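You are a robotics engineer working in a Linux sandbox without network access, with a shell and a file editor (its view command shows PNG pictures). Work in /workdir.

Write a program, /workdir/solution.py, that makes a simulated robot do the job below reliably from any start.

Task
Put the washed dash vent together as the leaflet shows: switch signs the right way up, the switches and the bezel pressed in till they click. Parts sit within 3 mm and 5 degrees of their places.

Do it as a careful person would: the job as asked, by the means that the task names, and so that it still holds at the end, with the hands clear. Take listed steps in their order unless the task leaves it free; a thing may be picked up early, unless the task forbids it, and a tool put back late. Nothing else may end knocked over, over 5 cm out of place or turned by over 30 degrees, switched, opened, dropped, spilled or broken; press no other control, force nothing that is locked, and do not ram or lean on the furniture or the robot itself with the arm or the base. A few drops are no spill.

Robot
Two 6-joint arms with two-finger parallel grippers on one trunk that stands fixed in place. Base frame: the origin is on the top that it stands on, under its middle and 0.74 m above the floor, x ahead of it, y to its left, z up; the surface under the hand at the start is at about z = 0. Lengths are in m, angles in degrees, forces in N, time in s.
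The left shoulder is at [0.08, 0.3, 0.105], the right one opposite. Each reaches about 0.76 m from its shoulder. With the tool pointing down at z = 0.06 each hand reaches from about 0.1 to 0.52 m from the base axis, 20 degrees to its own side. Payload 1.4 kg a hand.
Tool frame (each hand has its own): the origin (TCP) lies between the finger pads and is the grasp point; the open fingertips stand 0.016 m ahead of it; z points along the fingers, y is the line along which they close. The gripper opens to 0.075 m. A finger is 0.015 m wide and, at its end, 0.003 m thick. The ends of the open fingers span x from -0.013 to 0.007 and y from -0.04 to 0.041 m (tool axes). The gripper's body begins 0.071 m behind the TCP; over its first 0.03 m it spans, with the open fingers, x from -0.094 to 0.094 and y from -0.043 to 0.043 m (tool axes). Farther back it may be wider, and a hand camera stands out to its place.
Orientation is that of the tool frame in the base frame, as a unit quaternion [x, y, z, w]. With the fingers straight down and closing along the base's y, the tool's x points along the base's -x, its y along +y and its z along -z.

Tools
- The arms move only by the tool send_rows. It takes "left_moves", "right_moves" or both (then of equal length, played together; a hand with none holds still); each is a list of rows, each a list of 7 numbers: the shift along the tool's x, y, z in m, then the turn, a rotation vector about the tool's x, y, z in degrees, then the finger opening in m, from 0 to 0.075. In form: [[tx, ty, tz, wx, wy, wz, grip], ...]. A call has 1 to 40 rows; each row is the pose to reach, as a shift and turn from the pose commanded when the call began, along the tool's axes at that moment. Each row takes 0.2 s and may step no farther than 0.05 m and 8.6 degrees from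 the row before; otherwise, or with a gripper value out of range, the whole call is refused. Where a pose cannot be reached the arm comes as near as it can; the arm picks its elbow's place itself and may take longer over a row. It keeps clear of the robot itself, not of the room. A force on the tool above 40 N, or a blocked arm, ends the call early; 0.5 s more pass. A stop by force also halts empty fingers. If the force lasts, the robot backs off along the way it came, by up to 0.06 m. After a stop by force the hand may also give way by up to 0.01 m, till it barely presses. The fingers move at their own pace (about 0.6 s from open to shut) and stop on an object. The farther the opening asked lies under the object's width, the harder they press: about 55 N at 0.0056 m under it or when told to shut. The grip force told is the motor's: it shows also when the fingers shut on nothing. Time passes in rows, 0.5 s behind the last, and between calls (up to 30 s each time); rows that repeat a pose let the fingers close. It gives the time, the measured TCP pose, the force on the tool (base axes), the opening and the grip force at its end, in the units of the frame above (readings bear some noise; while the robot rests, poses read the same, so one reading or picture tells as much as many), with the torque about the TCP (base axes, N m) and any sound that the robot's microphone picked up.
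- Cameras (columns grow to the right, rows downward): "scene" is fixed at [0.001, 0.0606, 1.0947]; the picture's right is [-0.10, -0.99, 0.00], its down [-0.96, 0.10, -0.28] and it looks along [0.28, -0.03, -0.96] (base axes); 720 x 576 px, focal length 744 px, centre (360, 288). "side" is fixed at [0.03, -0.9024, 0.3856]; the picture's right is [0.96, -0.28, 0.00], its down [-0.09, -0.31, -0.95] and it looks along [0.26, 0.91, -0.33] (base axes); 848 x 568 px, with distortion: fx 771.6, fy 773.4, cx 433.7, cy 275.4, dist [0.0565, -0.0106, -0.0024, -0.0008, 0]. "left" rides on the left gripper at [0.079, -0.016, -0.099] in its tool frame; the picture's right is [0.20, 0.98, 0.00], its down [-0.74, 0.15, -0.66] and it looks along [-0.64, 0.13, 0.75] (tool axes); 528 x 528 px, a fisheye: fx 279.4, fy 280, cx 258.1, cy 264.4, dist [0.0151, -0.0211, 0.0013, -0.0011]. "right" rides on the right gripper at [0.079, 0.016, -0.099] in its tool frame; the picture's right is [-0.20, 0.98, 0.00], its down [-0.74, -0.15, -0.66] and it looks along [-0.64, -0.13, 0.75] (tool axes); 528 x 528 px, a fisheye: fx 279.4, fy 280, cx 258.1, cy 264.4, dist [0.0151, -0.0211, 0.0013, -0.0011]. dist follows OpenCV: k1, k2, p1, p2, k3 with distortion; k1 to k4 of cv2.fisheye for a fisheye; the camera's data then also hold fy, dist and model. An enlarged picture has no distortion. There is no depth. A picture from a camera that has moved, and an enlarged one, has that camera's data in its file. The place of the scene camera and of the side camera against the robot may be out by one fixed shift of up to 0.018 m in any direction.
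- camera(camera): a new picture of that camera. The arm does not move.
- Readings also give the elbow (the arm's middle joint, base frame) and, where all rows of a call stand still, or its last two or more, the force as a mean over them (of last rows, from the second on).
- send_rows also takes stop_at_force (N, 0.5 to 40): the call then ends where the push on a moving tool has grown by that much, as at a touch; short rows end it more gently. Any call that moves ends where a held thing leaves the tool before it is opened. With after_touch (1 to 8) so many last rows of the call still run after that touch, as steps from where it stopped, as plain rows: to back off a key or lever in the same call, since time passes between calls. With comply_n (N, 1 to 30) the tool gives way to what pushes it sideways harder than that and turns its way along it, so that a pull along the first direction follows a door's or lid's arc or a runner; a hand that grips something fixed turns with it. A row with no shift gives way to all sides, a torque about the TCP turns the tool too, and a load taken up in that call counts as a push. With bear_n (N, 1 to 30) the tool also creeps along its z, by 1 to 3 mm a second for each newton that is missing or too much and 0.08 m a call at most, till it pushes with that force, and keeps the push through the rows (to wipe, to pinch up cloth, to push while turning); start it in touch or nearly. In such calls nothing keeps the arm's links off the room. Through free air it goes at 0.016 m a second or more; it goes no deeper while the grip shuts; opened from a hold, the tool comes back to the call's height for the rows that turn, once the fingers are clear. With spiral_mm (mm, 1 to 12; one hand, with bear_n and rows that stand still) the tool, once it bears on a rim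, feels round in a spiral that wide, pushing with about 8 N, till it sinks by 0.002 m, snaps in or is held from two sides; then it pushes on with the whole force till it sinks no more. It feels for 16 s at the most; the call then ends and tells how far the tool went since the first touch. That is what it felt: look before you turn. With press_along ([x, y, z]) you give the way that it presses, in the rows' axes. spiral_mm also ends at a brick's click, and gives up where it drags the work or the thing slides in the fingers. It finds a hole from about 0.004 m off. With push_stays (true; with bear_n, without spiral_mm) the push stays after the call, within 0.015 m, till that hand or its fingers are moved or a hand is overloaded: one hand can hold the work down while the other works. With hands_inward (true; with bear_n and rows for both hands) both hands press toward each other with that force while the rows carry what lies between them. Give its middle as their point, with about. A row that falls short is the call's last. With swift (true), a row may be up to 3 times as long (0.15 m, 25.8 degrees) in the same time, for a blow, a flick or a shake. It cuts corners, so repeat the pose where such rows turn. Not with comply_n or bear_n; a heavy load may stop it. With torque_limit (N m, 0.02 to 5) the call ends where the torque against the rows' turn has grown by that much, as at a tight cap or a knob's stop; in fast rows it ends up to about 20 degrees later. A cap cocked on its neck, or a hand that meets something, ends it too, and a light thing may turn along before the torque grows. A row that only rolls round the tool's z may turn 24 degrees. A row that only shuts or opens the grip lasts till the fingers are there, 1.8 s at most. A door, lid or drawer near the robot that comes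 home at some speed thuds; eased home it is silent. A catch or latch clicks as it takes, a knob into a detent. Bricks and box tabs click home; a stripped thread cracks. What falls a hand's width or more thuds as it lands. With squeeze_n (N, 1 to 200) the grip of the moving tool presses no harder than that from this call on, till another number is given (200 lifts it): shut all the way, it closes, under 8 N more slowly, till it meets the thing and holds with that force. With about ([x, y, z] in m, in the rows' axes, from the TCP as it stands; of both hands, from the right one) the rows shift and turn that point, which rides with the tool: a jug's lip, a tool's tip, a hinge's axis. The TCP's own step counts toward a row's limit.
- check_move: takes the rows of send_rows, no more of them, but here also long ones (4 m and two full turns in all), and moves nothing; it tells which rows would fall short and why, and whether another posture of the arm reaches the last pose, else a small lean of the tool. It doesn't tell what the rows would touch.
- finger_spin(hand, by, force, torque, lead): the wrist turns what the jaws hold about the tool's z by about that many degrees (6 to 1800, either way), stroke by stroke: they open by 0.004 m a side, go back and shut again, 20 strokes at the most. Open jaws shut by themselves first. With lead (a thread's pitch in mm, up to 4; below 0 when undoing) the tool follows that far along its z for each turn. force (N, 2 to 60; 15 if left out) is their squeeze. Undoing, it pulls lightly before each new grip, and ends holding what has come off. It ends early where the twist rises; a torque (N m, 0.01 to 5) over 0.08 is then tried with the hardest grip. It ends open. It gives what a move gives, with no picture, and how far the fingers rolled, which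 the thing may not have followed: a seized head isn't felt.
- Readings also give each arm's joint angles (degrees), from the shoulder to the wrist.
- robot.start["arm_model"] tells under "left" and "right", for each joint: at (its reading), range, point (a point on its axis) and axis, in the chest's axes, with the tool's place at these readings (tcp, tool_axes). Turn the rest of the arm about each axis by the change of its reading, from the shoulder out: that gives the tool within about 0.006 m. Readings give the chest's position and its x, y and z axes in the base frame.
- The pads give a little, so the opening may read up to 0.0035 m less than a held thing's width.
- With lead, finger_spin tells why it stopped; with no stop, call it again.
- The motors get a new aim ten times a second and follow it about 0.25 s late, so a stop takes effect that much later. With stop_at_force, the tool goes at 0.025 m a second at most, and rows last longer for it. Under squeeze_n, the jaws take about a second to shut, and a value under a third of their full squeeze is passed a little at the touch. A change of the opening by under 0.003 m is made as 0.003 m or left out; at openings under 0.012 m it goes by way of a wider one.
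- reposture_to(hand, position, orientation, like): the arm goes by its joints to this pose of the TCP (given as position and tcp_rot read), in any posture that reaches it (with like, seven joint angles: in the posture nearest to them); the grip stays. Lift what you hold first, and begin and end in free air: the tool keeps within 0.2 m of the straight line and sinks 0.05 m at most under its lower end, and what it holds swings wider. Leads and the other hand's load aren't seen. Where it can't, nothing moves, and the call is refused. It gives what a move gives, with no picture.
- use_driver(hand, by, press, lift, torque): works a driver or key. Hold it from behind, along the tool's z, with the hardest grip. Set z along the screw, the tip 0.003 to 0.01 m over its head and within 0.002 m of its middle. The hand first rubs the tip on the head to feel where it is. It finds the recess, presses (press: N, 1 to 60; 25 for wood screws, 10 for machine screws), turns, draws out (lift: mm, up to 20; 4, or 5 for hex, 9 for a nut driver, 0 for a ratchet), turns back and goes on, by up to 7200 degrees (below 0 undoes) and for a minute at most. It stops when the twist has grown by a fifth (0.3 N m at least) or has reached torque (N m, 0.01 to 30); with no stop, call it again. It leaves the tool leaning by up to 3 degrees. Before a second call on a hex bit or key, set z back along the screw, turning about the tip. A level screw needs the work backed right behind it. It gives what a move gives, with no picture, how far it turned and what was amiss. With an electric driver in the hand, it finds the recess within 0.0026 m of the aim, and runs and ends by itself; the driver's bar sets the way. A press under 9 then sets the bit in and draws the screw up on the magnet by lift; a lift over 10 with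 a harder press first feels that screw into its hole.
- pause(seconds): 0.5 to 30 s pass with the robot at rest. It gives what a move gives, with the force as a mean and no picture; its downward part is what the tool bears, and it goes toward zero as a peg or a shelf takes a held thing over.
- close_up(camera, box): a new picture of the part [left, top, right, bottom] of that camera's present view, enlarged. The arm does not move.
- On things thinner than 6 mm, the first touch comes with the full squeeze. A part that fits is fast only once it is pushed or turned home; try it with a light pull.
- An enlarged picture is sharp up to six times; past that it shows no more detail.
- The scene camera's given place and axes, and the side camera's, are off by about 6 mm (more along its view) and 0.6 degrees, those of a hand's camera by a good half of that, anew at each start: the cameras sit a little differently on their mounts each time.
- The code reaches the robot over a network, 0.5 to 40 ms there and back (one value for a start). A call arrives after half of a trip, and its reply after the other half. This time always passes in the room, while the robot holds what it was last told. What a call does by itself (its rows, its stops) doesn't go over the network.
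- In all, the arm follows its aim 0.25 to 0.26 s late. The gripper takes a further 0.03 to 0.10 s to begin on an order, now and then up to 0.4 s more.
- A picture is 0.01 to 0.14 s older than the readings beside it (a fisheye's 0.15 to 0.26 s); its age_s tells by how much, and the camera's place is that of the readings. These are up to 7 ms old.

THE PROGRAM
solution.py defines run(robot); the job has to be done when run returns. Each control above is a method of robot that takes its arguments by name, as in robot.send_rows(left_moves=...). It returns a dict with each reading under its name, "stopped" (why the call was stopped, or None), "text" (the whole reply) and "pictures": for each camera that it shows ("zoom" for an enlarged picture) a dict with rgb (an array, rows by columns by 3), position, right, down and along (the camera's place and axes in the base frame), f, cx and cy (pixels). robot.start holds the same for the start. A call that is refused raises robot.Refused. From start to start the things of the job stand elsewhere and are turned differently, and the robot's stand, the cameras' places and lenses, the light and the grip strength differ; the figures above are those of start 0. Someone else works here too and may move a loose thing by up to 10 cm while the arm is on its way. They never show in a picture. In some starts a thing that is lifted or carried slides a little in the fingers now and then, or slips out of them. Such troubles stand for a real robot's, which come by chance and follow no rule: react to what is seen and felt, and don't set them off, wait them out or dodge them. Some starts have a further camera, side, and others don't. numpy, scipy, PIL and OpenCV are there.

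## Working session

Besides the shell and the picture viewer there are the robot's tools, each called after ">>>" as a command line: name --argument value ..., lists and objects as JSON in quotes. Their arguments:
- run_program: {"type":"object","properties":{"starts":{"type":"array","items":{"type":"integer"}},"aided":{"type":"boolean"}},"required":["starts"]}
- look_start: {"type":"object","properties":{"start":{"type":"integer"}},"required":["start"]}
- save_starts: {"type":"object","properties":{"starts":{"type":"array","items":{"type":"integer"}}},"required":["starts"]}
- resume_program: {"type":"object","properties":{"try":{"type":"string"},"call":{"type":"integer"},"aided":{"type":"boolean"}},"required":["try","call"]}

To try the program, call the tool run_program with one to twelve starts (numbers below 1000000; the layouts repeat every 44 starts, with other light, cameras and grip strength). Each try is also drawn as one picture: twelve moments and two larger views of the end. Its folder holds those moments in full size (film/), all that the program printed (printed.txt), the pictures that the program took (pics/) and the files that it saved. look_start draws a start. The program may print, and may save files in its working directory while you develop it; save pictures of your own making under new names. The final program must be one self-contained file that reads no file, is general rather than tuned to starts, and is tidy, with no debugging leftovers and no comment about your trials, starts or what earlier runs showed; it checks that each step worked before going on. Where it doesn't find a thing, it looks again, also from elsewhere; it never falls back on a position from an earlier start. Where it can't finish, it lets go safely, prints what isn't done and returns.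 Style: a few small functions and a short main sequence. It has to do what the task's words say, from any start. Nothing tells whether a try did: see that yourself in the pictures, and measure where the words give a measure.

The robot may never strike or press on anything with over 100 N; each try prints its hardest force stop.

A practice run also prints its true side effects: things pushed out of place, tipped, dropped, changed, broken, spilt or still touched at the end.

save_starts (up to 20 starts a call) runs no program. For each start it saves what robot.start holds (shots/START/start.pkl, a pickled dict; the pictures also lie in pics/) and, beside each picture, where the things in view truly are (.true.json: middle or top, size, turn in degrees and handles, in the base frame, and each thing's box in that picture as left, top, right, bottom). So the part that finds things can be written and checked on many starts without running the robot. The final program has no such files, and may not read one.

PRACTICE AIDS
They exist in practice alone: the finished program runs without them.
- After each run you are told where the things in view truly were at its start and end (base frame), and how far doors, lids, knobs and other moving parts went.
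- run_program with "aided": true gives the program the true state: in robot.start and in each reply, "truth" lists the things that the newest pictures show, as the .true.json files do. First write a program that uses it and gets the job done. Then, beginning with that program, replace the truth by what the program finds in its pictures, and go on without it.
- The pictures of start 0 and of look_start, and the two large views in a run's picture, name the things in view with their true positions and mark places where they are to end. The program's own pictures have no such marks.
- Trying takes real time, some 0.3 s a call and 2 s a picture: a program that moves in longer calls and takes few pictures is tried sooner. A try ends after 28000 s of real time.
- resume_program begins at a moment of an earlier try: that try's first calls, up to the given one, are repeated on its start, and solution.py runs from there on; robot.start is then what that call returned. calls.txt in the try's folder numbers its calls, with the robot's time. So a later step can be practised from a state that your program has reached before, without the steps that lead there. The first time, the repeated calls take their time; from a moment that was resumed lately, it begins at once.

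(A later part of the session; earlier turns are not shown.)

```bash
cd /workdir; ls; wc -l src/*.py; cat build.py; cat src/a_math.py src/b_shape.py
```

```text
base0.py
body.pkl
build.py
cal1.pkl
cal2.pkl
dev.py
ed.py
lg.sh
lib.py
mont.py
ov.pkl
p_a.txt
p_b.txt
par_fix.pkl
pics
plan_all.txt
runs
shots
sn.py
solution.py
src
src_old1
src_old2
src_old3
st1.py
st2.py
start0
sw.pkl
t1.py
t10.py
t11.py
t12.py
t13.py
t14.py
t15.py
t16.py
t17.py
t18.py
t2.py
t20.py
t21.py
t22.py
t23.py
t24.py
t25.py
t26.py
t27.py
t28.py
t29.py
t3.py
t30.py
t31.py
t32.py
t33.py
t34.py
t35.py
t36.py
t37.py
t38.py
t39.py
t4.py
t40.py
t5.py
t6.py
t7.py
t8.py
t9.py
v
vl.py
x_cal.py
x_common.py
x_dev.py
x_fr.py
x_g.py
x_r1.py
x_r2.py
x_r3.py
x_r4.py
x_r5.py
x_s.py
x_sv.py
x_turn.py
x_v1.py
x_v2.py
x_v3.py
   85 src/a_math.py
  123 src/b_shape.py
  215 src/c_parts.py
  179 src/d_vision.py
   65 src/e_kin.py
  184 src/f_arm.py
   77 src/g_ground.py
  156 src/h_plan.py
  131 src/i_survey.py
  109 src/j_bench.py
  248 src/k_skills.py
   66 src/l_main.py
 1638 total
import sys,glob
parts=[f for f in sorted(glob.glob('/workdir/src/*.py'))]
txt='\n'.join(open(f).read().rstrip('\n')+'\n' for f in parts)
for extra in sys.argv[1:]: txt+='\n\n'+open(extra).read()
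open('/workdir/solution.py','w').write(txt)
print(len(txt.splitlines()),'lines')
"""Assembles the dash vent as its leaflet shows.

Lengths are in mm and angles in degrees; a pose is a 4 x 4 matrix. Parts are found by fitting their
edges in pictures. The hand cameras guide every grasp and every placing, and check each result.
"""
import contextlib
import functools
import itertools

import cv2
import numpy as np
from numpy.linalg import inv, norm
from scipy.spatial import ConvexHull
from scipy.spatial.transform import Rotation


# ---------------------------------------------------------------- poses

def pose(origin=(0, 0, 0), axes=np.eye(3)):
    result = np.zeros(np.broadcast_shapes(np.shape(origin)[:-1], np.shape(axes)[:-2]) + (4, 4))
    result[..., :3, :3], result[..., :3, 3], result[..., 3, 3] = axes, origin, 1
    return result


def rotation(vectors):
    """The matrices of rotation vectors."""
    return Rotation.from_rotvec(np.radians(vectors).reshape(-1, 3)).as_matrix().reshape(np.shape(vectors) + (3,))


def shift(x=0.0, y=0.0, z=0.0):
    return pose((x, y, z))


def turn(x=0.0, y=0.0, z=0.0):
    return pose(axes=rotation((x, y, z)))


def yaws(angles):
    """Turns about z."""
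    return pose(axes=rotation(np.outer(angles, (0, 0, 1))))


def twist(steps):
    """The poses of shifts with rotation vectors."""
    steps = np.asarray(steps, float)
    return pose(steps[..., :3], rotation(steps[..., 3:]))


def gap(start, end):
    """The shift and rotation vector from one pose to another, in the axes of the first."""
    step = inv(start) @ end
    turned = Rotation.from_matrix(step[..., :3, :3].reshape(-1, 3, 3)).as_rotvec(degrees=True)
    return np.concatenate([step[..., :3, 3], turned.reshape(step.shape[:-2] + (3,))], axis=-1)


def place(frame, points):
    """Where points of a frame lie; with many frames, all the points for each of them."""
    origin = frame[:3, 3] if frame.ndim == 2 else frame[..., None, :3, 3]
    return np.asarray(points, float) @ np.swapaxes(frame[..., :3, :3], -1, -2) + origin


def upright(frame):
    """A pose, set level on the table."""
    return shift(*frame[:2, 3]) @ turn(z=np.degrees(np.arctan2(frame[1, 0], frame[0, 0])))


def unit(vectors):
    return vectors / (norm(vectors, axis=-1, keepdims=True) + 1e-12)


def carry(frame):
    """The matrix that tells a small shift and turn in the axes of this pose."""
    back = frame[:3, :3].T
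    lever = np.radians(np.cross(np.eye(3), frame[:3, 3])).T
    return np.block([[back, back @ lever], [np.zeros((3, 3)), back]])


def spread(*sizes):
    """The covariance of independent errors of these sizes."""
    return np.diag(np.square(np.array(sizes, float)))


def told_in(frame, doubt):
    """The covariance of a small shift and turn, told in the axes of this pose."""
    return carry(frame) @ doubt @ carry(frame).T

# ---------------------------------------------------------------- shapes

class Block:
    """A convex solid."""

    def __init__(self, corners):
        hull = ConvexHull(corners)
        self.corners = hull.points[hull.vertices]
        self.planes = np.unique(hull.equations.round(5), axis=0)
        self.edges, self.rings = [], []
        for face, (simplex, others) in enumerate(zip(hull.simplices, hull.neighbors)):
            for skipped, other in enumerate(others):
                one, two = hull.equations[face, :3], hull.equations[other, :3]
                if other > face and one @ two < 0.9999:
                    self.edges.append((*hull.points[np.delete(simplex, skipped)], one, two))

    def depth(self, points):
        return -(points @ self.planes[:, :3].T + self.planes[:, 3]).max(axis=1)

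    def hides(self, points, eye):
        start = points @ self.planes[:, :3].T + self.planes[:, 3] + 0.05
        slope = (eye - points) @ self.planes[:, :3].T + 1e-9
        crossing = -start / slope
        enter = np.where(slope < 0, crossing, 0).max(axis=1)
        return np.maximum(enter, 0) < np.where(slope > 0, crossing, 1).min(axis=1)


class Plate:
    """A flat top with holes, seen from above. Outlines are lists of (x, y)."""

    def __init__(self, outline, holes, top, bottom):
        self.top, self.bottom, self.low = top, bottom, np.min(outline, axis=0) - 1
        self.corners = np.array([(x, y, z) for x, y in outline for z in (top, bottom)])
        self.solid = np.zeros(self.cell(np.max(outline, axis=0) + 1)[::-1], np.uint8)
        self.rings = [np.c_[ring, np.full(len(ring), top)] for ring in [outline] + holes]
        self.edges, up = [], np.array([0, 0, 1.0])
        for number, ring in enumerate([outline] + holes):
            cv2.fillPoly(self.solid, [self.cell(np.array(ring))], 1 if number == 0 else 2)
            self.edges += [(np.r_[a, top], np.r_[b, top], up, up) for a, b in zip(ring, np.roll(ring, -1, axis=0))]

    def cell(self, points):
        return np.round((points - self.low) * 4).astype(np.int32)

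    def under(self, points):
        """What lies under each point: 0 nothing, 1 the plate, 2 a hole in it."""
        column, row = np.clip(self.cell(points[:, :2]), 0, np.array(self.solid.shape[::-1]) - 1).T
        return self.solid[row, column]

    def depth(self, points):
        return np.full(len(points), -np.inf)

    def hides(self, points, eye):
        part = (self.top - points[:, 2]) / (eye[2] - points[:, 2] + 1e-9)
        crossed = self.under(points + part[:, None] * (eye - points))
        return (points[:, 2] < self.top - 0.05) & ((crossed == 1) | (crossed == 0) & (self.under(points) > 0))


class Shape:
    """Solids, with points spaced along their edges."""

    def __init__(self, *solids, spacing=1.0):
        self.solids, rows = solids, []
        self.corners = np.vstack([solid.corners for solid in solids])
        for solid in solids:
            for start, end, one, two in solid.edges:
                count = max(1, round(norm(end - start) / spacing))
                points = start + np.outer((np.arange(count) + 0.5) / count, end - start)
                for other in solids:
                    if other is not solid:
                        points = points[other.depth(points) < -0.02]
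                rows += [np.r_[point, unit(end - start), one, two] for point in points]
        self.points, self.along, self.one, self.two = np.hsplit(np.array(rows).reshape(-1, 12), 4)
        self.sharp = (self.one * self.two).sum(axis=1) < 0.6
        self.sharp |= (self.one == self.two).all(axis=1)

    def hides(self, points, eye):
        return np.any([solid.hides(points, eye) for solid in self.solids], axis=0)

    def showing(self, eye):
        """Which edge points show from that place."""
        sight = unit(eye - self.points)
        one, two = (sight * self.one).sum(axis=1) > 0.02, (sight * self.two).sum(axis=1) > 0.02
        seen = np.flatnonzero((one ^ two) | (one & two & self.sharp))
        return seen[~self.hides(self.points[seen], eye)]


def box(x, y, z):
    """Corners of a box; a side is given by its two ends or, about zero, by its length."""
    return np.array(list(itertools.product(*[(-s / 2, s / 2) if np.isscalar(s) else s for s in (x, y, z)])), float)


def around(points, margin):
    """The corners of a box that holds these points with a margin."""
    return box(*zip(points.min(axis=0) - margin, points.max(axis=0) + margin))


def oblong(x, y, size_x, size_y, radius=0.0):
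    arc = np.radians(np.linspace(0, 90, 5 if radius else 1))
    ring = []
    for quarter, (sign_x, sign_y) in enumerate(((1, 1), (-1, 1), (-1, -1), (1, -1))):
        middle = np.array([x + sign_x * (size_x / 2 - radius), y + sign_y * (size_y / 2 - radius)])
        ring += [middle + radius * np.array([np.cos(a), np.sin(a)]) for a in arc + quarter * np.pi / 2]
    return ring


def circle(x, y, radius, sides=12):
    return [np.array([x + radius * np.cos(a), y + radius * np.sin(a)]) for a in np.arange(sides) * 2 * np.pi / sides]


def notched(x, y, size_x, size_y, notches_x, depth_x, notches_y, depth_y, width):
    """An oblong with notches that run out along x (at the given y) and along y (at the given x)."""
    ring = []
    for sign in (1, -1):
        for half, other, notches, depth, order in ((size_x / 2, size_y / 2, notches_x, depth_x, 1),
                                                   (size_y / 2, size_x / 2, notches_y, depth_y, -1)):
            side = [(half, -other)]
            for at in notches:
                side += [(half, at - width / 2), (half + depth, at - width / 2),
                         (half + depth, at + width / 2), (half, at + width / 2)]
            ring += [np.array([x, y]) + sign * np.array((a, b) if order == 1 else (-b, a)) for a, b in side]
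    return ring
```

```bash
cd /workdir; cat src/c_parts.py
```

```text
# ---------------------------------------------------------------- the vent
# The work frame lies on the table under the housing's middle, with y along the housing.

TOP, RACK_TOP = 68.0, 12.0


def unseen(corners):
    block = Block(corners)
    block.edges = []
    return block


def housing_top():
    holes = [oblong(x, 0, 18, 22) for x in (-27, 0, 27)]
    for side in (1, -1):
        holes += [notched(0, side * 67, 76, 86, (-19, 19), 8, (-23, 0, 23), 7, 4.6),
                  notched(0, side * 131, 34, 11, (), 0, (0,), 5, 5.6),
                  circle(36, side * 131, 3.35), circle(-36, side * 131, 3.35)]
    return Plate(oblong(0, 0, 100, 294, 6), holes, TOP, 0)


def racks():
    pockets = [oblong(165, y, 19, 23) for y in (-327, -275, -223)] + [oblong(115, y, 26, 10.4) for y in (-300, -250)]
    return [Plate(oblong(60, 275, 210, 116, 3), [oblong(x, 275, 5.4, 85.2) for x in (44, 108)], RACK_TOP, 0),
            Plate(oblong(69.8, -275, 244.4, 160, 3), pockets, RACK_TOP, 0)]


HOUSING = Shape(housing_top(), spacing=1.5)
RACKS = Shape(*racks(), spacing=2)
FIXTURES = Shape(*HOUSING.solids, *RACKS.solids, Plate(oblong(0, 0, 116, 339.6, 2), [], 7, 0),
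                 unseen(box(99, 293, (0, TOP - 0.3))), unseen(box(50, 335, (0, 27))), spacing=2)

SURROUNDS = Shape(*HOUSING.solids, *RACKS.solids, unseen(box(116, 340, (0, 7))), unseen(box((500, 540), 1800, (0, 1000))),
                  *(unseen(box(50, (side * 147, side * 168), (0, 27))) for side in (1, -1)))
TRUNK = Shape(unseen(box((-300, 12), 44, (0, 1000))),
              *(unseen([(x, y, z) for x, y in circle(*ring) for z in (0, top)])
                for *ring, top in ((0, 0, 52, 50), (0, 0, 40, 110), (60, 300, 40, 150), (60, -300, 40, 150))),
              *(unseen(box((24, 96), (y - 100, y + 100), (0, 2))) for y in (300, -300)))
LEAFLET = Shape(Plate(oblong(150, 0, 300, 423), [], 0, -3), spacing=4)
LEANING = turn(y=-60)
LEAFLET_STAND = Shape(*(unseen(box((x - 3, 200), 425, (0, 12 + min(x + 10, 150) * 1.74))) for x in range(0, 150, 10)))


def bevelled(x, y, low, high, bevel):
    sizes = np.array([x, y, high - low]) - 2 * bevel * (1 - np.eye(3))
    return Block(np.vstack([box(*size) for size in sizes]) + (0, 0, (low + high) / 2))


def vane(length, height, span, *knob):
    """A vane along x, with its origin on the middle of its upper edge and a tab at each end."""
    return Shape(bevelled(length, 4, -height, 0, 0.9), Block(box(span, 3.6, (13 - height, 21 - height))), *knob)


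def drum(sides, *sizes):
    """A round body along y, from the radius and the length of each of its steps."""
    return Block([(x, y, z) for radius, length in sizes for y in (-length / 2, length / 2) for x, z in circle(0, 0, radius, sides)])


def bezel():
    holes = [oblong(0, 0, 79.6, 27.5)]
    for side in (1, -1):
        holes += [oblong(0, side * 67, 73.4, 87.9), oblong(0, side * 131, 30.2, 12.6)]
    return Shape(Plate(oblong(0, 0, 110, 302, 8), holes, 0, -17), spacing=2)


def switch(*sign):
    """A switch, with its origin on its cap and x up its sign. Each outline of the sign is given by its left half."""
    outlines = [half + [(x, -y) for x, y in half[::-1] if y] for half in sign]
    return Shape(Block(np.vstack([box(24, 26, (-12, -1.5)), box(22, 24, (-12, 0))])), Block(box(17.2, 21.2, (-28, -11))),
                 *(Plate(outline, [], 0.05, 0) for outline in outlines), spacing=0.8)


SHORT_VANE = vane(73.6, 23, 90)
LONG_VANE = vane(83.6, 25, 98)
SLIDER_VANE = Shape(bevelled(21.6, 8, -7.5, 6.5, 1.1), *LONG_VANE.solids)
WHEEL = Shape(drum(24, (14.9, 7.4), (14.1, 9)), drum(12, (2.4, 18.4)), spacing=0.8)
HAZARD = switch([(8.3, 0), (-7.35, 9.5)], [(2.95, 0), (-4.8, 5.1)])
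DEMISTER = switch([(7.4, 5.85), (-2.45, 9.4), (-2.45, 4.45), (2.9, 4.45), (2.9, 2.45), (-2.45, 2.45), (-2.45, 1), (2.9, 1)],
                  [(-3.1, 1), (-8.1, 1)])
LOCK = switch([(8, 0), (7.3, 2), (5.3, 3.5), (2.6, 4.05), (1.7, 4.05), (1.7, 6.2), (-7.75, 6.2)],
              [(6.5, 0), (5.9, 1.3), (4.3, 2.25), (1.7, 2.5)])
BEZEL = bezel()


# ---------------------------------------------------------------- the hand, in its tool frame

PINCH = 11.0    # parts are gripped this far ahead of the TCP, 5 mm short of the fingertips


def fingers(opening):
    """Both fingers, as blocks between sections (z, x from, x to, inner face, outer face)."""
    sections = (16, -4.8, 6.1, 0, 2.9), (-11.4, -25.5, 6.3, 0, 7.5), (-50, -61.7, 8, 3.2, 22.1)
    return [np.vstack([box((x0, x1), side * (opening / 2 + np.array([inner, outer])), (z, z))
                       for z, x0, x1, inner, outer in pair]) for side in (1, -1) for pair in zip(sections, sections[1:])]


def palm(opening):
    return box((-94, 14), 2 * max(45, opening / 2 + 28), (-95, -50))


def hand_body(opening):
    """The gripper's slide, its motor, the camera and the camera's stalk."""
    return [palm(opening), box((-76, -12), 62, (-175, -95)), box((74, 106), 66, (-126, -95)), box((-12, 80), 40, (-135, -108))]


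@functools.cache
def hand_shape(opening):
    return Shape(*map(unseen, fingers(opening) + [palm(opening)]))


@functools.cache
def hand_points(opening):
    """Points along the edges of the fingers, and of the rest of the hand."""
    return [np.vstack([np.vstack([corners, Shape(Block(corners), spacing=spacing).points]) for corners in blocks])
            for blocks, spacing in ((fingers(opening), 6), (hand_body(opening), 25))]


# ---------------------------------------------------------------- the kinds of parts

GRIP = np.dtype([("pose", float, (4, 4)), ("width", float), ("price", float), ("seats", bool), ("floor", bool)])
FROM_ABOVE, ALL_ROUND = range(-50, 51, 10), range(0, 360, 10)
FROM_BOTH_FACES = [*range(-40, 41, 10), *range(140, 221, 10)]
ONE_WAY, EITHER_WAY, EVERY_WAY, ACROSS = yaws([0]), yaws((0, 180)), yaws(ALL_ROUND), turn(z=90)


def grips(at, across, width, pitches, short=0.0, price=0.0, seats=False, floor=False):
    """Poses of the tool that close along a part's axis, on a point or that far short of it. Some can seat the part."""
    axis = {"x": turn(z=90), "y": np.eye(4), "z": turn(x=90)}[across]
    return np.array([(shift(*at) @ axis @ turn(y=180 + pitch) @ turn(z=flip) @ shift(z=-PINCH - short), width, price, seats, floor)
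                     for pitch in pitches for flip in (0, 180)], GRIP)


def resting(shape, tilt):
    """The pose of a shape that lies on the table, so tilted, with its middle over the origin."""
    corners = place(tilt, shape.corners)
    return shift(*-(corners.max(axis=0) + corners.min(axis=0))[:2] / 2, -corners[:, 2].min()) @ tilt


class Kind:
    """What is known of a kind of part.

    tint bounds its first solid's colour against the table's: brightness, red over green, green over blue.
    tilts are the ways it can lie, the usual one first, and homes its places in the racks.
    twins are the turns that leave it as it is, and guises those that leave its outline so.
    travel is how far it goes down from the mouth of its place; push is the opening of the fingers that press it home.
    """

    def __init__(self, name, shape, tint, tilts, homes, grip_sets, travel, twins=EITHER_WAY, guises=ONE_WAY, push=None):
        self.name, self.shape, self.tint, self.homes = name, shape, np.array(tint), homes
        self.travel, self.twins, self.guises, self.push = travel, np.array(twins), guises, push
        self.rests, self.grips = np.array([resting(shape, tilt) for tilt in tilts]), np.concatenate(grip_sets)
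        self.radius = norm(shape.corners[:, :2], axis=1).max()
        self.yaws = yaws(np.arange(0, 360, min(10, 250 / self.radius)))
        self.fitting = {}

    def matches(self, tints):
        return ((tints > self.tint[0]) & (tints < self.tint[1])).all(axis=-1)


def vane_kind(name, shape, tint, lying, homes, height, travel, *grip_sets):
    edge_grips = [grips((x, 0, -height / 2), "z", height, FROM_BOTH_FACES, 3, 0.5, floor=True) for x in (-28, 28)]
    end_grips = [grips((x, 0, -5.5), "y", 4, FROM_ABOVE, price=1.5) for x in (-28, 28)]
    return Kind(name, shape, tint, [turn(x=lying), turn()], [shift(*home) @ ACROSS for home in homes],
                [*grip_sets, *edge_grips, *end_grips], travel)


def switch_kind(name, shape, tint, pocket):
    tilts = [turn(), turn(x=76), turn(x=-76), turn(y=76), turn(y=-76), turn(x=180)]
    grip_sets = [grips((0, 0, -4.5), "y", 26, FROM_ABOVE, seats=True), grips((0, 0, -5.5), "y", 26, range(60, 301, 10)),
                 grips((0, 0, -5.5), "x", 24, ALL_ROUND), grips((0, 0, -22), "x", 17.2, range(130, 231, 10), price=0.5)]
    return Kind(name, shape, tint, tilts, [shift(165, pocket, 30)], grip_sets, 15, ONE_WAY, yaws((0, 90, 180, 270)), push=0)


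DARK, PALE = ((-1.9, -0.12, -0.14), (-0.6, 0.12, 0.1)), ((-0.5, -0.07, -0.1), (0.6, 0.07, 0.07))
BLADE_GRIPS = grips((0, 0, -5.5), "y", 4, FROM_ABOVE, seats=True)
SHORT = vane_kind("short vane", SHORT_VANE, DARK, 90, [(x, -275, 27) for x in (-30, 2, 34, 66)], 23, 35.2, BLADE_GRIPS)
LONG = vane_kind("long vane", LONG_VANE, PALE, 90, [(x, 275, 29) for x in (-20, 12, 76, 140)], 25, 7.5, BLADE_GRIPS)
SLIDER = vane_kind("slider vane", SLIDER_VANE, ((-1.1, -0.7, -0.9), (0.1, -0.12, -0.25)), 83, [(x, 275, 29) for x in (44, 108)], 25, 7.5,
                   grips((0, 0, 0), "y", 8, FROM_ABOVE, seats=True), grips((0, 0, -9.25), "z", 31.5, FROM_BOTH_FACES, 2, 1, floor=True))
THUMBWHEEL = Kind("thumbwheel", WHEEL, PALE, [turn(), turn(x=64), turn(x=90)], [shift(115, y, 19) for y in (-300, -250)],
                  [grips((0, 0, 0), "y", 9, ALL_ROUND, 9.5, seats=True), grips((0, 0, 0), "x", 29.6, ALL_ROUND, price=1)], 21,
                  [turn(y=roll) @ way for roll in ALL_ROUND for way in EITHER_WAY])
HAZARD_SWITCH = switch_kind("hazard switch", HAZARD, ((-1.5, 0.75, -0.4), (-0.1, 1.9, 0.08)), -275)
DEMISTER_SWITCH = switch_kind("demister switch", DEMISTER, ((-1.1, 0.1, 0.66), (0, 0.42, 2.4)), -327)
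LOCK_SWITCH = switch_kind("lock switch", LOCK, DARK, -223)
FRONT = Kind("bezel", BEZEL, ((-1.3, 0.3, 0), (-0.1, 0.8, 0.45)), [turn()], [],
             [grips((0, 0, 0), "y", 46, range(-40, 41, 10), seats=True)], 9.5, push=33)
KINDS = [FRONT, SLIDER, HAZARD_SWITCH, DEMISTER_SWITCH, SHORT, LOCK_SWITCH, LONG, THUMBWHEEL]


class Part:
    """A part, and where it was last seen. It counts as seated from when it is let go in its place."""

    def __init__(self, kind, frame):
        self.kind, self.shape, self.frame, self.score = kind, kind.shape, frame, 0.0
        self.sighted, self.seated, self.clicked, self.failures = False, False, False, 0

    def corners(self):
        return place(self.frame, self.shape.corners)

    def at_home(self):
        return any(norm((self.frame - home)[:3, 3]) < 3 for home in self.kind.homes)

    def on_housing(self):
        return (abs(self.corners().mean(axis=0)[:2]) < (50, 147)).all()

    def is_near(self, frame, distance, angle):
        offs = gap(frame @ self.kind.twins, self.frame)
        return norm(offs[0, :3]) < distance and norm(offs[:, 3:], axis=1).min() < angle

    def move(self, frame):
        """Takes the part to be at a pose, or at the twin of it that is nearest to where it was."""
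        twins = frame @ self.kind.twins
        self.frame = twins[norm(gap(self.frame, twins)[:, 3:], axis=1).argmin()]
```

```bash
cd /workdir; cat src/d_vision.py src/e_kin.py
```

```text
# ---------------------------------------------------------------- pictures and edge fitting

ROUGH = 0.12    # how far a shape's edges may lie from the true ones


class Picture:
    """A picture with its lens. pose is the camera's, as the robot tells it."""

    def __init__(self, data):
        self.rgb = np.ascontiguousarray(data["rgb"][:, :, :3])
        self.pose = pose(np.array(data["position"]) * 1000, Rotation.from_matrix(
            np.array([data["right"], data["down"], data["along"]]).T).as_matrix())
        self.focal = np.array([data["f"], data.get("fy", data["f"])])
        self.centre = np.array([data["cx"], data["cy"]]) - 0.5
        self.size = np.array(self.rgb.shape[1::-1])
        self.fisheye = list(data["dist"]) if data.get("model") == "fisheye" else None
        self.tones = cv2.GaussianBlur(self.rgb.astype(np.float32) + 25, (0, 0), 0.7)
        self.blocked, self.maps = np.zeros(self.rgb.shape[:2], np.uint8), {}

    def project(self, points):
        """Pixels of points that are given in the camera's frame."""
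        across, depth = points[..., :2], points[..., 2:]
        if self.fisheye is None:
            return self.centre + self.focal * across / np.maximum(depth, 1.0)
        radius = norm(across, axis=-1, keepdims=True) + 1e-9
        angle = np.arctan2(radius, depth)
        bent = angle * (1 + sum(k * angle ** (2 * i + 2) for i, k in enumerate(self.fisheye)))
        return self.centre + self.focal * across * bent / radius

    def inside(self, pixels, margin=3):
        within = ((pixels > margin) & (pixels < self.size - 1 - margin)).all(axis=-1)
        if self.fisheye is not None:
            within &= norm(pixels - self.centre, axis=-1) < self.focal[0] * 1.05
        column, row = np.moveaxis(np.clip(pixels, 0, self.size - 1).astype(int), -1, 0)
        return within & (self.blocked[row, column] == 0)

    def block(self, corners, margin):
        """Marks the pixels that a convex body hides; its corners are in the camera's frame, the margin in mm."""
        parts = np.linspace(0, 1, 6)[:, None, None, None]
        points = (corners[:, None] * parts + corners[None] * (1 - parts)).reshape(-1, 3)
        outline = cv2.convexHull(np.clip(self.project(points), -5000, 5000).round().astype(np.int32))
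        cv2.fillConvexPoly(self.blocked, outline, 1)
        cv2.polylines(self.blocked, [outline], True, 1, int(2 * margin * self.focal[0] / norm(corners.mean(axis=0))) + 3)

    def sample(self, pixels, image=None):
        pixels = pixels.astype(np.float32)
        return cv2.remap(self.tones if image is None else image, pixels[..., 0], pixels[..., 1],
                         cv2.INTER_LINEAR, borderMode=cv2.BORDER_REPLICATE)

    def edges_of(self, shape, frame, others=(), most=500):
        """Those edge points of a shape that show, with their pixels and the normals there.

        frame is the shape's pose in the camera's frame; others are (shape, frame) that may hide it.
        """
        seen = shape.showing(inv(frame)[:3, 3])
        points = place(frame, shape.points[seen])
        pixels = self.project(points)
        along = self.project(points + shape.along[seen] @ frame[:3, :3].T * 0.1) - pixels
        keep = self.inside(pixels) & (points[:, 2] > 10) & (norm(along, axis=1) > 0.02 * self.focal[0] / norm(points, axis=1))
        for other, other_frame in others:
            back = inv(other_frame)
            keep[keep] = ~other.hides(place(back, points[keep]), back[:3, 3])
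        keep = np.flatnonzero(keep)
        keep = keep[np.linspace(0, len(keep) - 1, min(most, len(keep))).astype(int)]
        return seen[keep], pixels[keep], unit(along[keep])[:, ::-1] * (1, -1)

    def crossings(self, pixels, normals, reach):
        """Offsets and strengths (0 to 1) of the picture's edges along each normal."""
        steps = np.arange(-reach - 2, reach + 3)
        line = pixels[:, None] + steps[None, :, None] * normals[:, None]
        beside = (normals[:, ::-1] * (1, -1))[:, None] * 1.2
        tones = self.sample(line) + self.sample(line + beside) + self.sample(line - beside)
        slope = norm(tones[:, 2:] - tones[:, :-2], axis=2) / 2
        before, here, after = slope[:, :-2], slope[:, 1:-1], slope[:, 2:]
        peak = (here > before) & (here >= after)
        offsets = steps[2:-2] + 0.5 * (before - after) / np.where(peak, before - 2 * here + after, -1)
        contrast = here / norm(tones[:, 2:-2], axis=2)
        return offsets, np.where(peak, contrast ** 2 / (contrast ** 2 + 0.015 ** 2), 0)


def enlarged(robot, camera, wide, points):
    """A new picture of that part of a camera's view which holds these points of its frame."""
    pixels = np.clip(wide.project(points), 0, wide.size)
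    share = np.clip(((pixels.max(axis=0) - pixels.min(axis=0)) / wide.size).max(), 1 / 6, 0.62 if wide.fisheye else 1)
    size = share * wide.size
    corner = np.clip((pixels.max(axis=0) + pixels.min(axis=0) - size) / 2, 0, wide.size - size)
    return Picture(robot.close_up(camera=camera, box=[int(v) for v in (*corner, *(corner + size))])["pictures"]["zoom"])


class Fit:
    """A shape's pose in the camera's frame and how sure it is.

    support is the share of its edges that were found; least is that share in the worst direction.
    """

    def __init__(self, frame, support=0.0, least=0.0, count=0, knowledge=np.zeros((6, 6))):
        self.frame, self.support, self.least, self.count, self.knowledge = frame, support, least, count, knowledge
        self.score = (support + least) / 2


def best(finds):
    return max(finds, key=lambda find: find.score)


def level_doubt(back, *sizes):
    """A guess's doubt with these sizes along the axes of the work frame, which the camera sees at back."""
    return lambda guess: told_in(pose(axes=(inv(back) @ guess)[:3, :3]), spread(*sizes))


def fit_edges(picture, shape, guess, doubt, others=(), reaches=(8, 4, 2), start=None):
    """Moves a shape from its guessed pose until its edges lie on those of the picture.

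    doubt is the covariance of the guess, as shifts and turns in the shape's axes, or a function that gives it.
    """
    prior, frame = inv(doubt(guess) if callable(doubt) else doubt), guess if start is None else start
    for reach in reaches:
        seen, pixels, normals = picture.edges_of(shape, frame, others)
        if len(seen) < 12:
            return Fit(frame)
        offsets, strengths = picture.crossings(pixels, normals, reach + 1)
        nudged = picture.project(place(frame @ twist(0.01 * np.eye(6)), shape.points[seen]))
        moved = ((nudged - pixels) * normals).sum(axis=2).T / 0.01
        off, step = gap(guess, frame), np.zeros(6)
        rough = ROUGH * picture.focal[0] / norm(place(frame, shape.points[seen]), axis=1).mean()
        for width in np.hypot(np.geomspace(reach * 0.6, max(reach * 0.2, 0.6), 6), rough):
            errors = offsets - (moved @ step)[:, None]
            votes = strengths * np.exp(-0.5 * (errors / width) ** 2)
            chosen = np.arange(len(votes)), votes.argmax(axis=1)
            weights = votes[chosen] / (width ** 2 * max(1.0, len(seen) / 25))
            knowledge = moved.T @ (moved * weights[:, None])
            step += np.linalg.solve(knowledge + prior, moved.T @ (weights * errors[chosen]) - prior @ (off + step))
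        frame = frame @ twist(step)
    found = (strengths * np.exp(-0.5 * errors ** 2 / (1 + rough ** 2))).max(axis=1)
    shares = np.linalg.eigvals(np.linalg.solve(normals.T @ normals + np.eye(2), normals.T @ (normals * found[:, None])))
    return Fit(frame, found.mean(), shares.real.min(), len(seen), knowledge)


def edge_maps(picture, scale):
    """For eight directions, how strong an edge of the shrunk picture is at or beside each pixel."""
    if scale not in picture.maps:
        small = cv2.resize(np.log(picture.tones), None, fx=1 / scale, fy=1 / scale, interpolation=cv2.INTER_AREA)
        across, down = (cv2.Sobel(small, cv2.CV_32F, *order) / 8 for order in ((1, 0), (0, 1)))
        whole = (across ** 2 + down ** 2).mean(axis=2) + 1e-9
        maps = []
        for angle in np.arange(8) * np.pi / 8:
            part = ((across * np.cos(angle) + down * np.sin(angle)) ** 2).mean(axis=2)
            strength = (part / whole) ** 3 * part / (part + 0.02 ** 2)
            maps.append(cv2.GaussianBlur(strength, (0, 0), 0.8) - 0.5 * cv2.GaussianBlur(strength, (0, 0), 4))
        picture.maps[scale] = np.array(maps, np.float32)
    return picture.maps[scale]


def slide_over(picture, shape, guess, reach, others, scale):
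    """Slides a shape's edges over the picture by up to reach pixels; gives the best (score, pose) pairs."""
    seen, pixels, normals = picture.edges_of(shape, guess, others, most=160)
    if len(seen) < 12:
        return []
    span = int(np.ceil(reach / scale))
    maps = np.pad(edge_maps(picture, scale), ((0, 0), (span + 1, span + 1), (span + 1, span + 1)))
    directions = np.round(np.arctan2(normals[:, 1], normals[:, 0]) / np.pi * 8).astype(int) % 8
    scores = sum(maps[direction, row + 1:row + 2 * span + 2, column + 1:column + 2 * span + 2] for direction, (column, row)
                 in zip(directions, np.round((pixels + 0.5) / scale - 0.5).astype(int))) / len(seen)
    rows, columns = np.nonzero(scores == cv2.dilate(scores, np.ones((5, 5))))
    middle, found = place(guess, shape.points[seen].mean(axis=0)), []
    slope = np.array([picture.project(middle + step) - picture.project(middle) for step in np.eye(3)[:2]]).T
    for peak in np.argsort(-scores[rows, columns])[:3]:
        moved = np.linalg.solve(slope, (np.array([columns[peak], rows[peak]]) - span) * scale)
        found.append((scores[rows[peak], columns[peak]], shift(*moved) @ guess))
    return found


def search_edges(picture, shape, guesses, reach, doubt, others=(), scale=3, tries=4):
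    """The best fit of a shape near any of the guessed poses, which may be off by reach pixels."""
    found = [(score, frame, guess) for guess in guesses
             for score, frame in slide_over(picture, shape, guess, reach, others, scale)]
    found.sort(key=lambda item: -item[0])
    return best([fit_edges(picture, shape, guess, doubt, others, (3 * scale, 2 * scale, 3, 2), frame)
                 for _, frame, guess in found[:tries]] or [Fit(guesses[0])])

# ---------------------------------------------------------------- kinematics

class Chain:
    """An arm: a swing about the upright, three joints that bend it in a plane, and a wrist of two.

    Its methods take one posture or many. Points and axes are kept as they lie with all joints at zero.
    """

    def __init__(self, model, chest):
        self.used = [i for i, (low, high) in enumerate(model["range"]) if high > low]
        at, self.limits, points, axes = (np.array(model[key], float)[self.used] for key in ("at", "range", "point", "axis"))
        self.points, self.axes = place(chest, points * 1000), unit(axes @ chest[:3, :3].T)
        links = self.links(-at)
        self.tool = links[5] @ chest @ pose(np.array(model["tcp"]) * 1000, rotation(
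            Rotation.from_matrix(np.array(model["tool_axes"]).T).as_rotvec(degrees=True)))
        self.points, self.axes = self.hinges(links)
        self.points[4], self.axes = self.points[5], self.axes.round()
        self.points[:, 1] = self.points[0, 1]

    def links(self, joints):
        """How each link has moved from where it is with all joints at zero."""
        turned = rotation(joints[..., None] * self.axes)
        links = pose(self.points - (turned @ self.points[..., None])[..., 0], turned)
        for i in range(1, 6):
            links[..., i, :, :] = links[..., i - 1, :, :] @ links[..., i, :, :]
        return links

    def hinges(self, links):
        """A point on each joint's axis, and that axis."""
        points, axes = ((links[..., :3, :3] @ vectors[..., None])[..., 0] for vectors in (self.points, self.axes))
        return points + links[..., :3, 3], axes

    def forward(self, joints):
        return self.links(joints)[..., 5, :, :] @ self.tool

    def solve(self, goals):
        """The joint angles for poses of the tool; where one is too far, the elbow is beyond its end."""
        last = goals @ inv(self.tool)
        wrist = last[..., :3, :3] @ self.points[5] + last[..., :3, 3] - self.points[0]
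        swing = np.degrees(np.arctan2(wrist[..., 1], wrist[..., 0]))
        rest, side = rotation(swing[..., None] * (0, 0, -1)) @ last[..., :3, :3], self.axes[4, 0]
        pitch = np.arctan2(side * rest[..., 0, 1], side * rest[..., 2, 1])
        shoulder, upper, fore, hand = np.diff(self.points[:5] @ (1j, 0, 1))
        reach = wrist[..., 2] + 1j * norm(wrist[..., :2], axis=-1) - shoulder - hand * np.exp(1j * pitch)
        cosine = (abs(reach) ** 2 - abs(upper) ** 2 - abs(fore) ** 2) / (2 * abs(upper * fore))
        elbow = np.where(cosine < 0.99, np.arccos(np.clip(cosine, -1, 1)) - np.angle(fore / upper), -1)
        lean = np.angle(reach / (upper + fore * np.exp(1j * elbow)))
        joints = np.degrees([np.radians(swing) * self.axes[0, 2], lean, elbow, pitch - lean - elbow,
                             np.arccos(np.clip(rest[..., 1, 1], -1, 1)),
                             np.arctan2(side * rest[..., 1, 0], -side * rest[..., 1, 2])])
        return (np.moveaxis(joints, 0, -1) + 180) % 360 - 180

    def room(self, joints):
        """How far the joints are from their ends."""
        return np.minimum(joints - self.limits[:, 0], self.limits[:, 1] - joints).min(axis=-1)

    def loads(self, joints):
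        """The torque of the arm's own weight on each joint, in N m."""
        links = self.links(joints)
        points, axes = self.hinges(links)
        hand = (links[..., 5, :, :] @ self.tool @ (0, 0, -110, 1))[..., :3]
        centres = np.stack([points[..., 1:3, :].mean(axis=-2), points[..., 2:4, :].mean(axis=-2), points[..., 4, :], hand], axis=-2)
        levers = np.cross(centres[..., None, :, :] - points[..., None, :], axes[..., None, :])[..., 2]
        return (levers * (np.array([1, 2, 3, 5]) >= np.arange(6)[:, None])) @ (1.5, 1.0, 0.5, 0.9) * 0.00981
```

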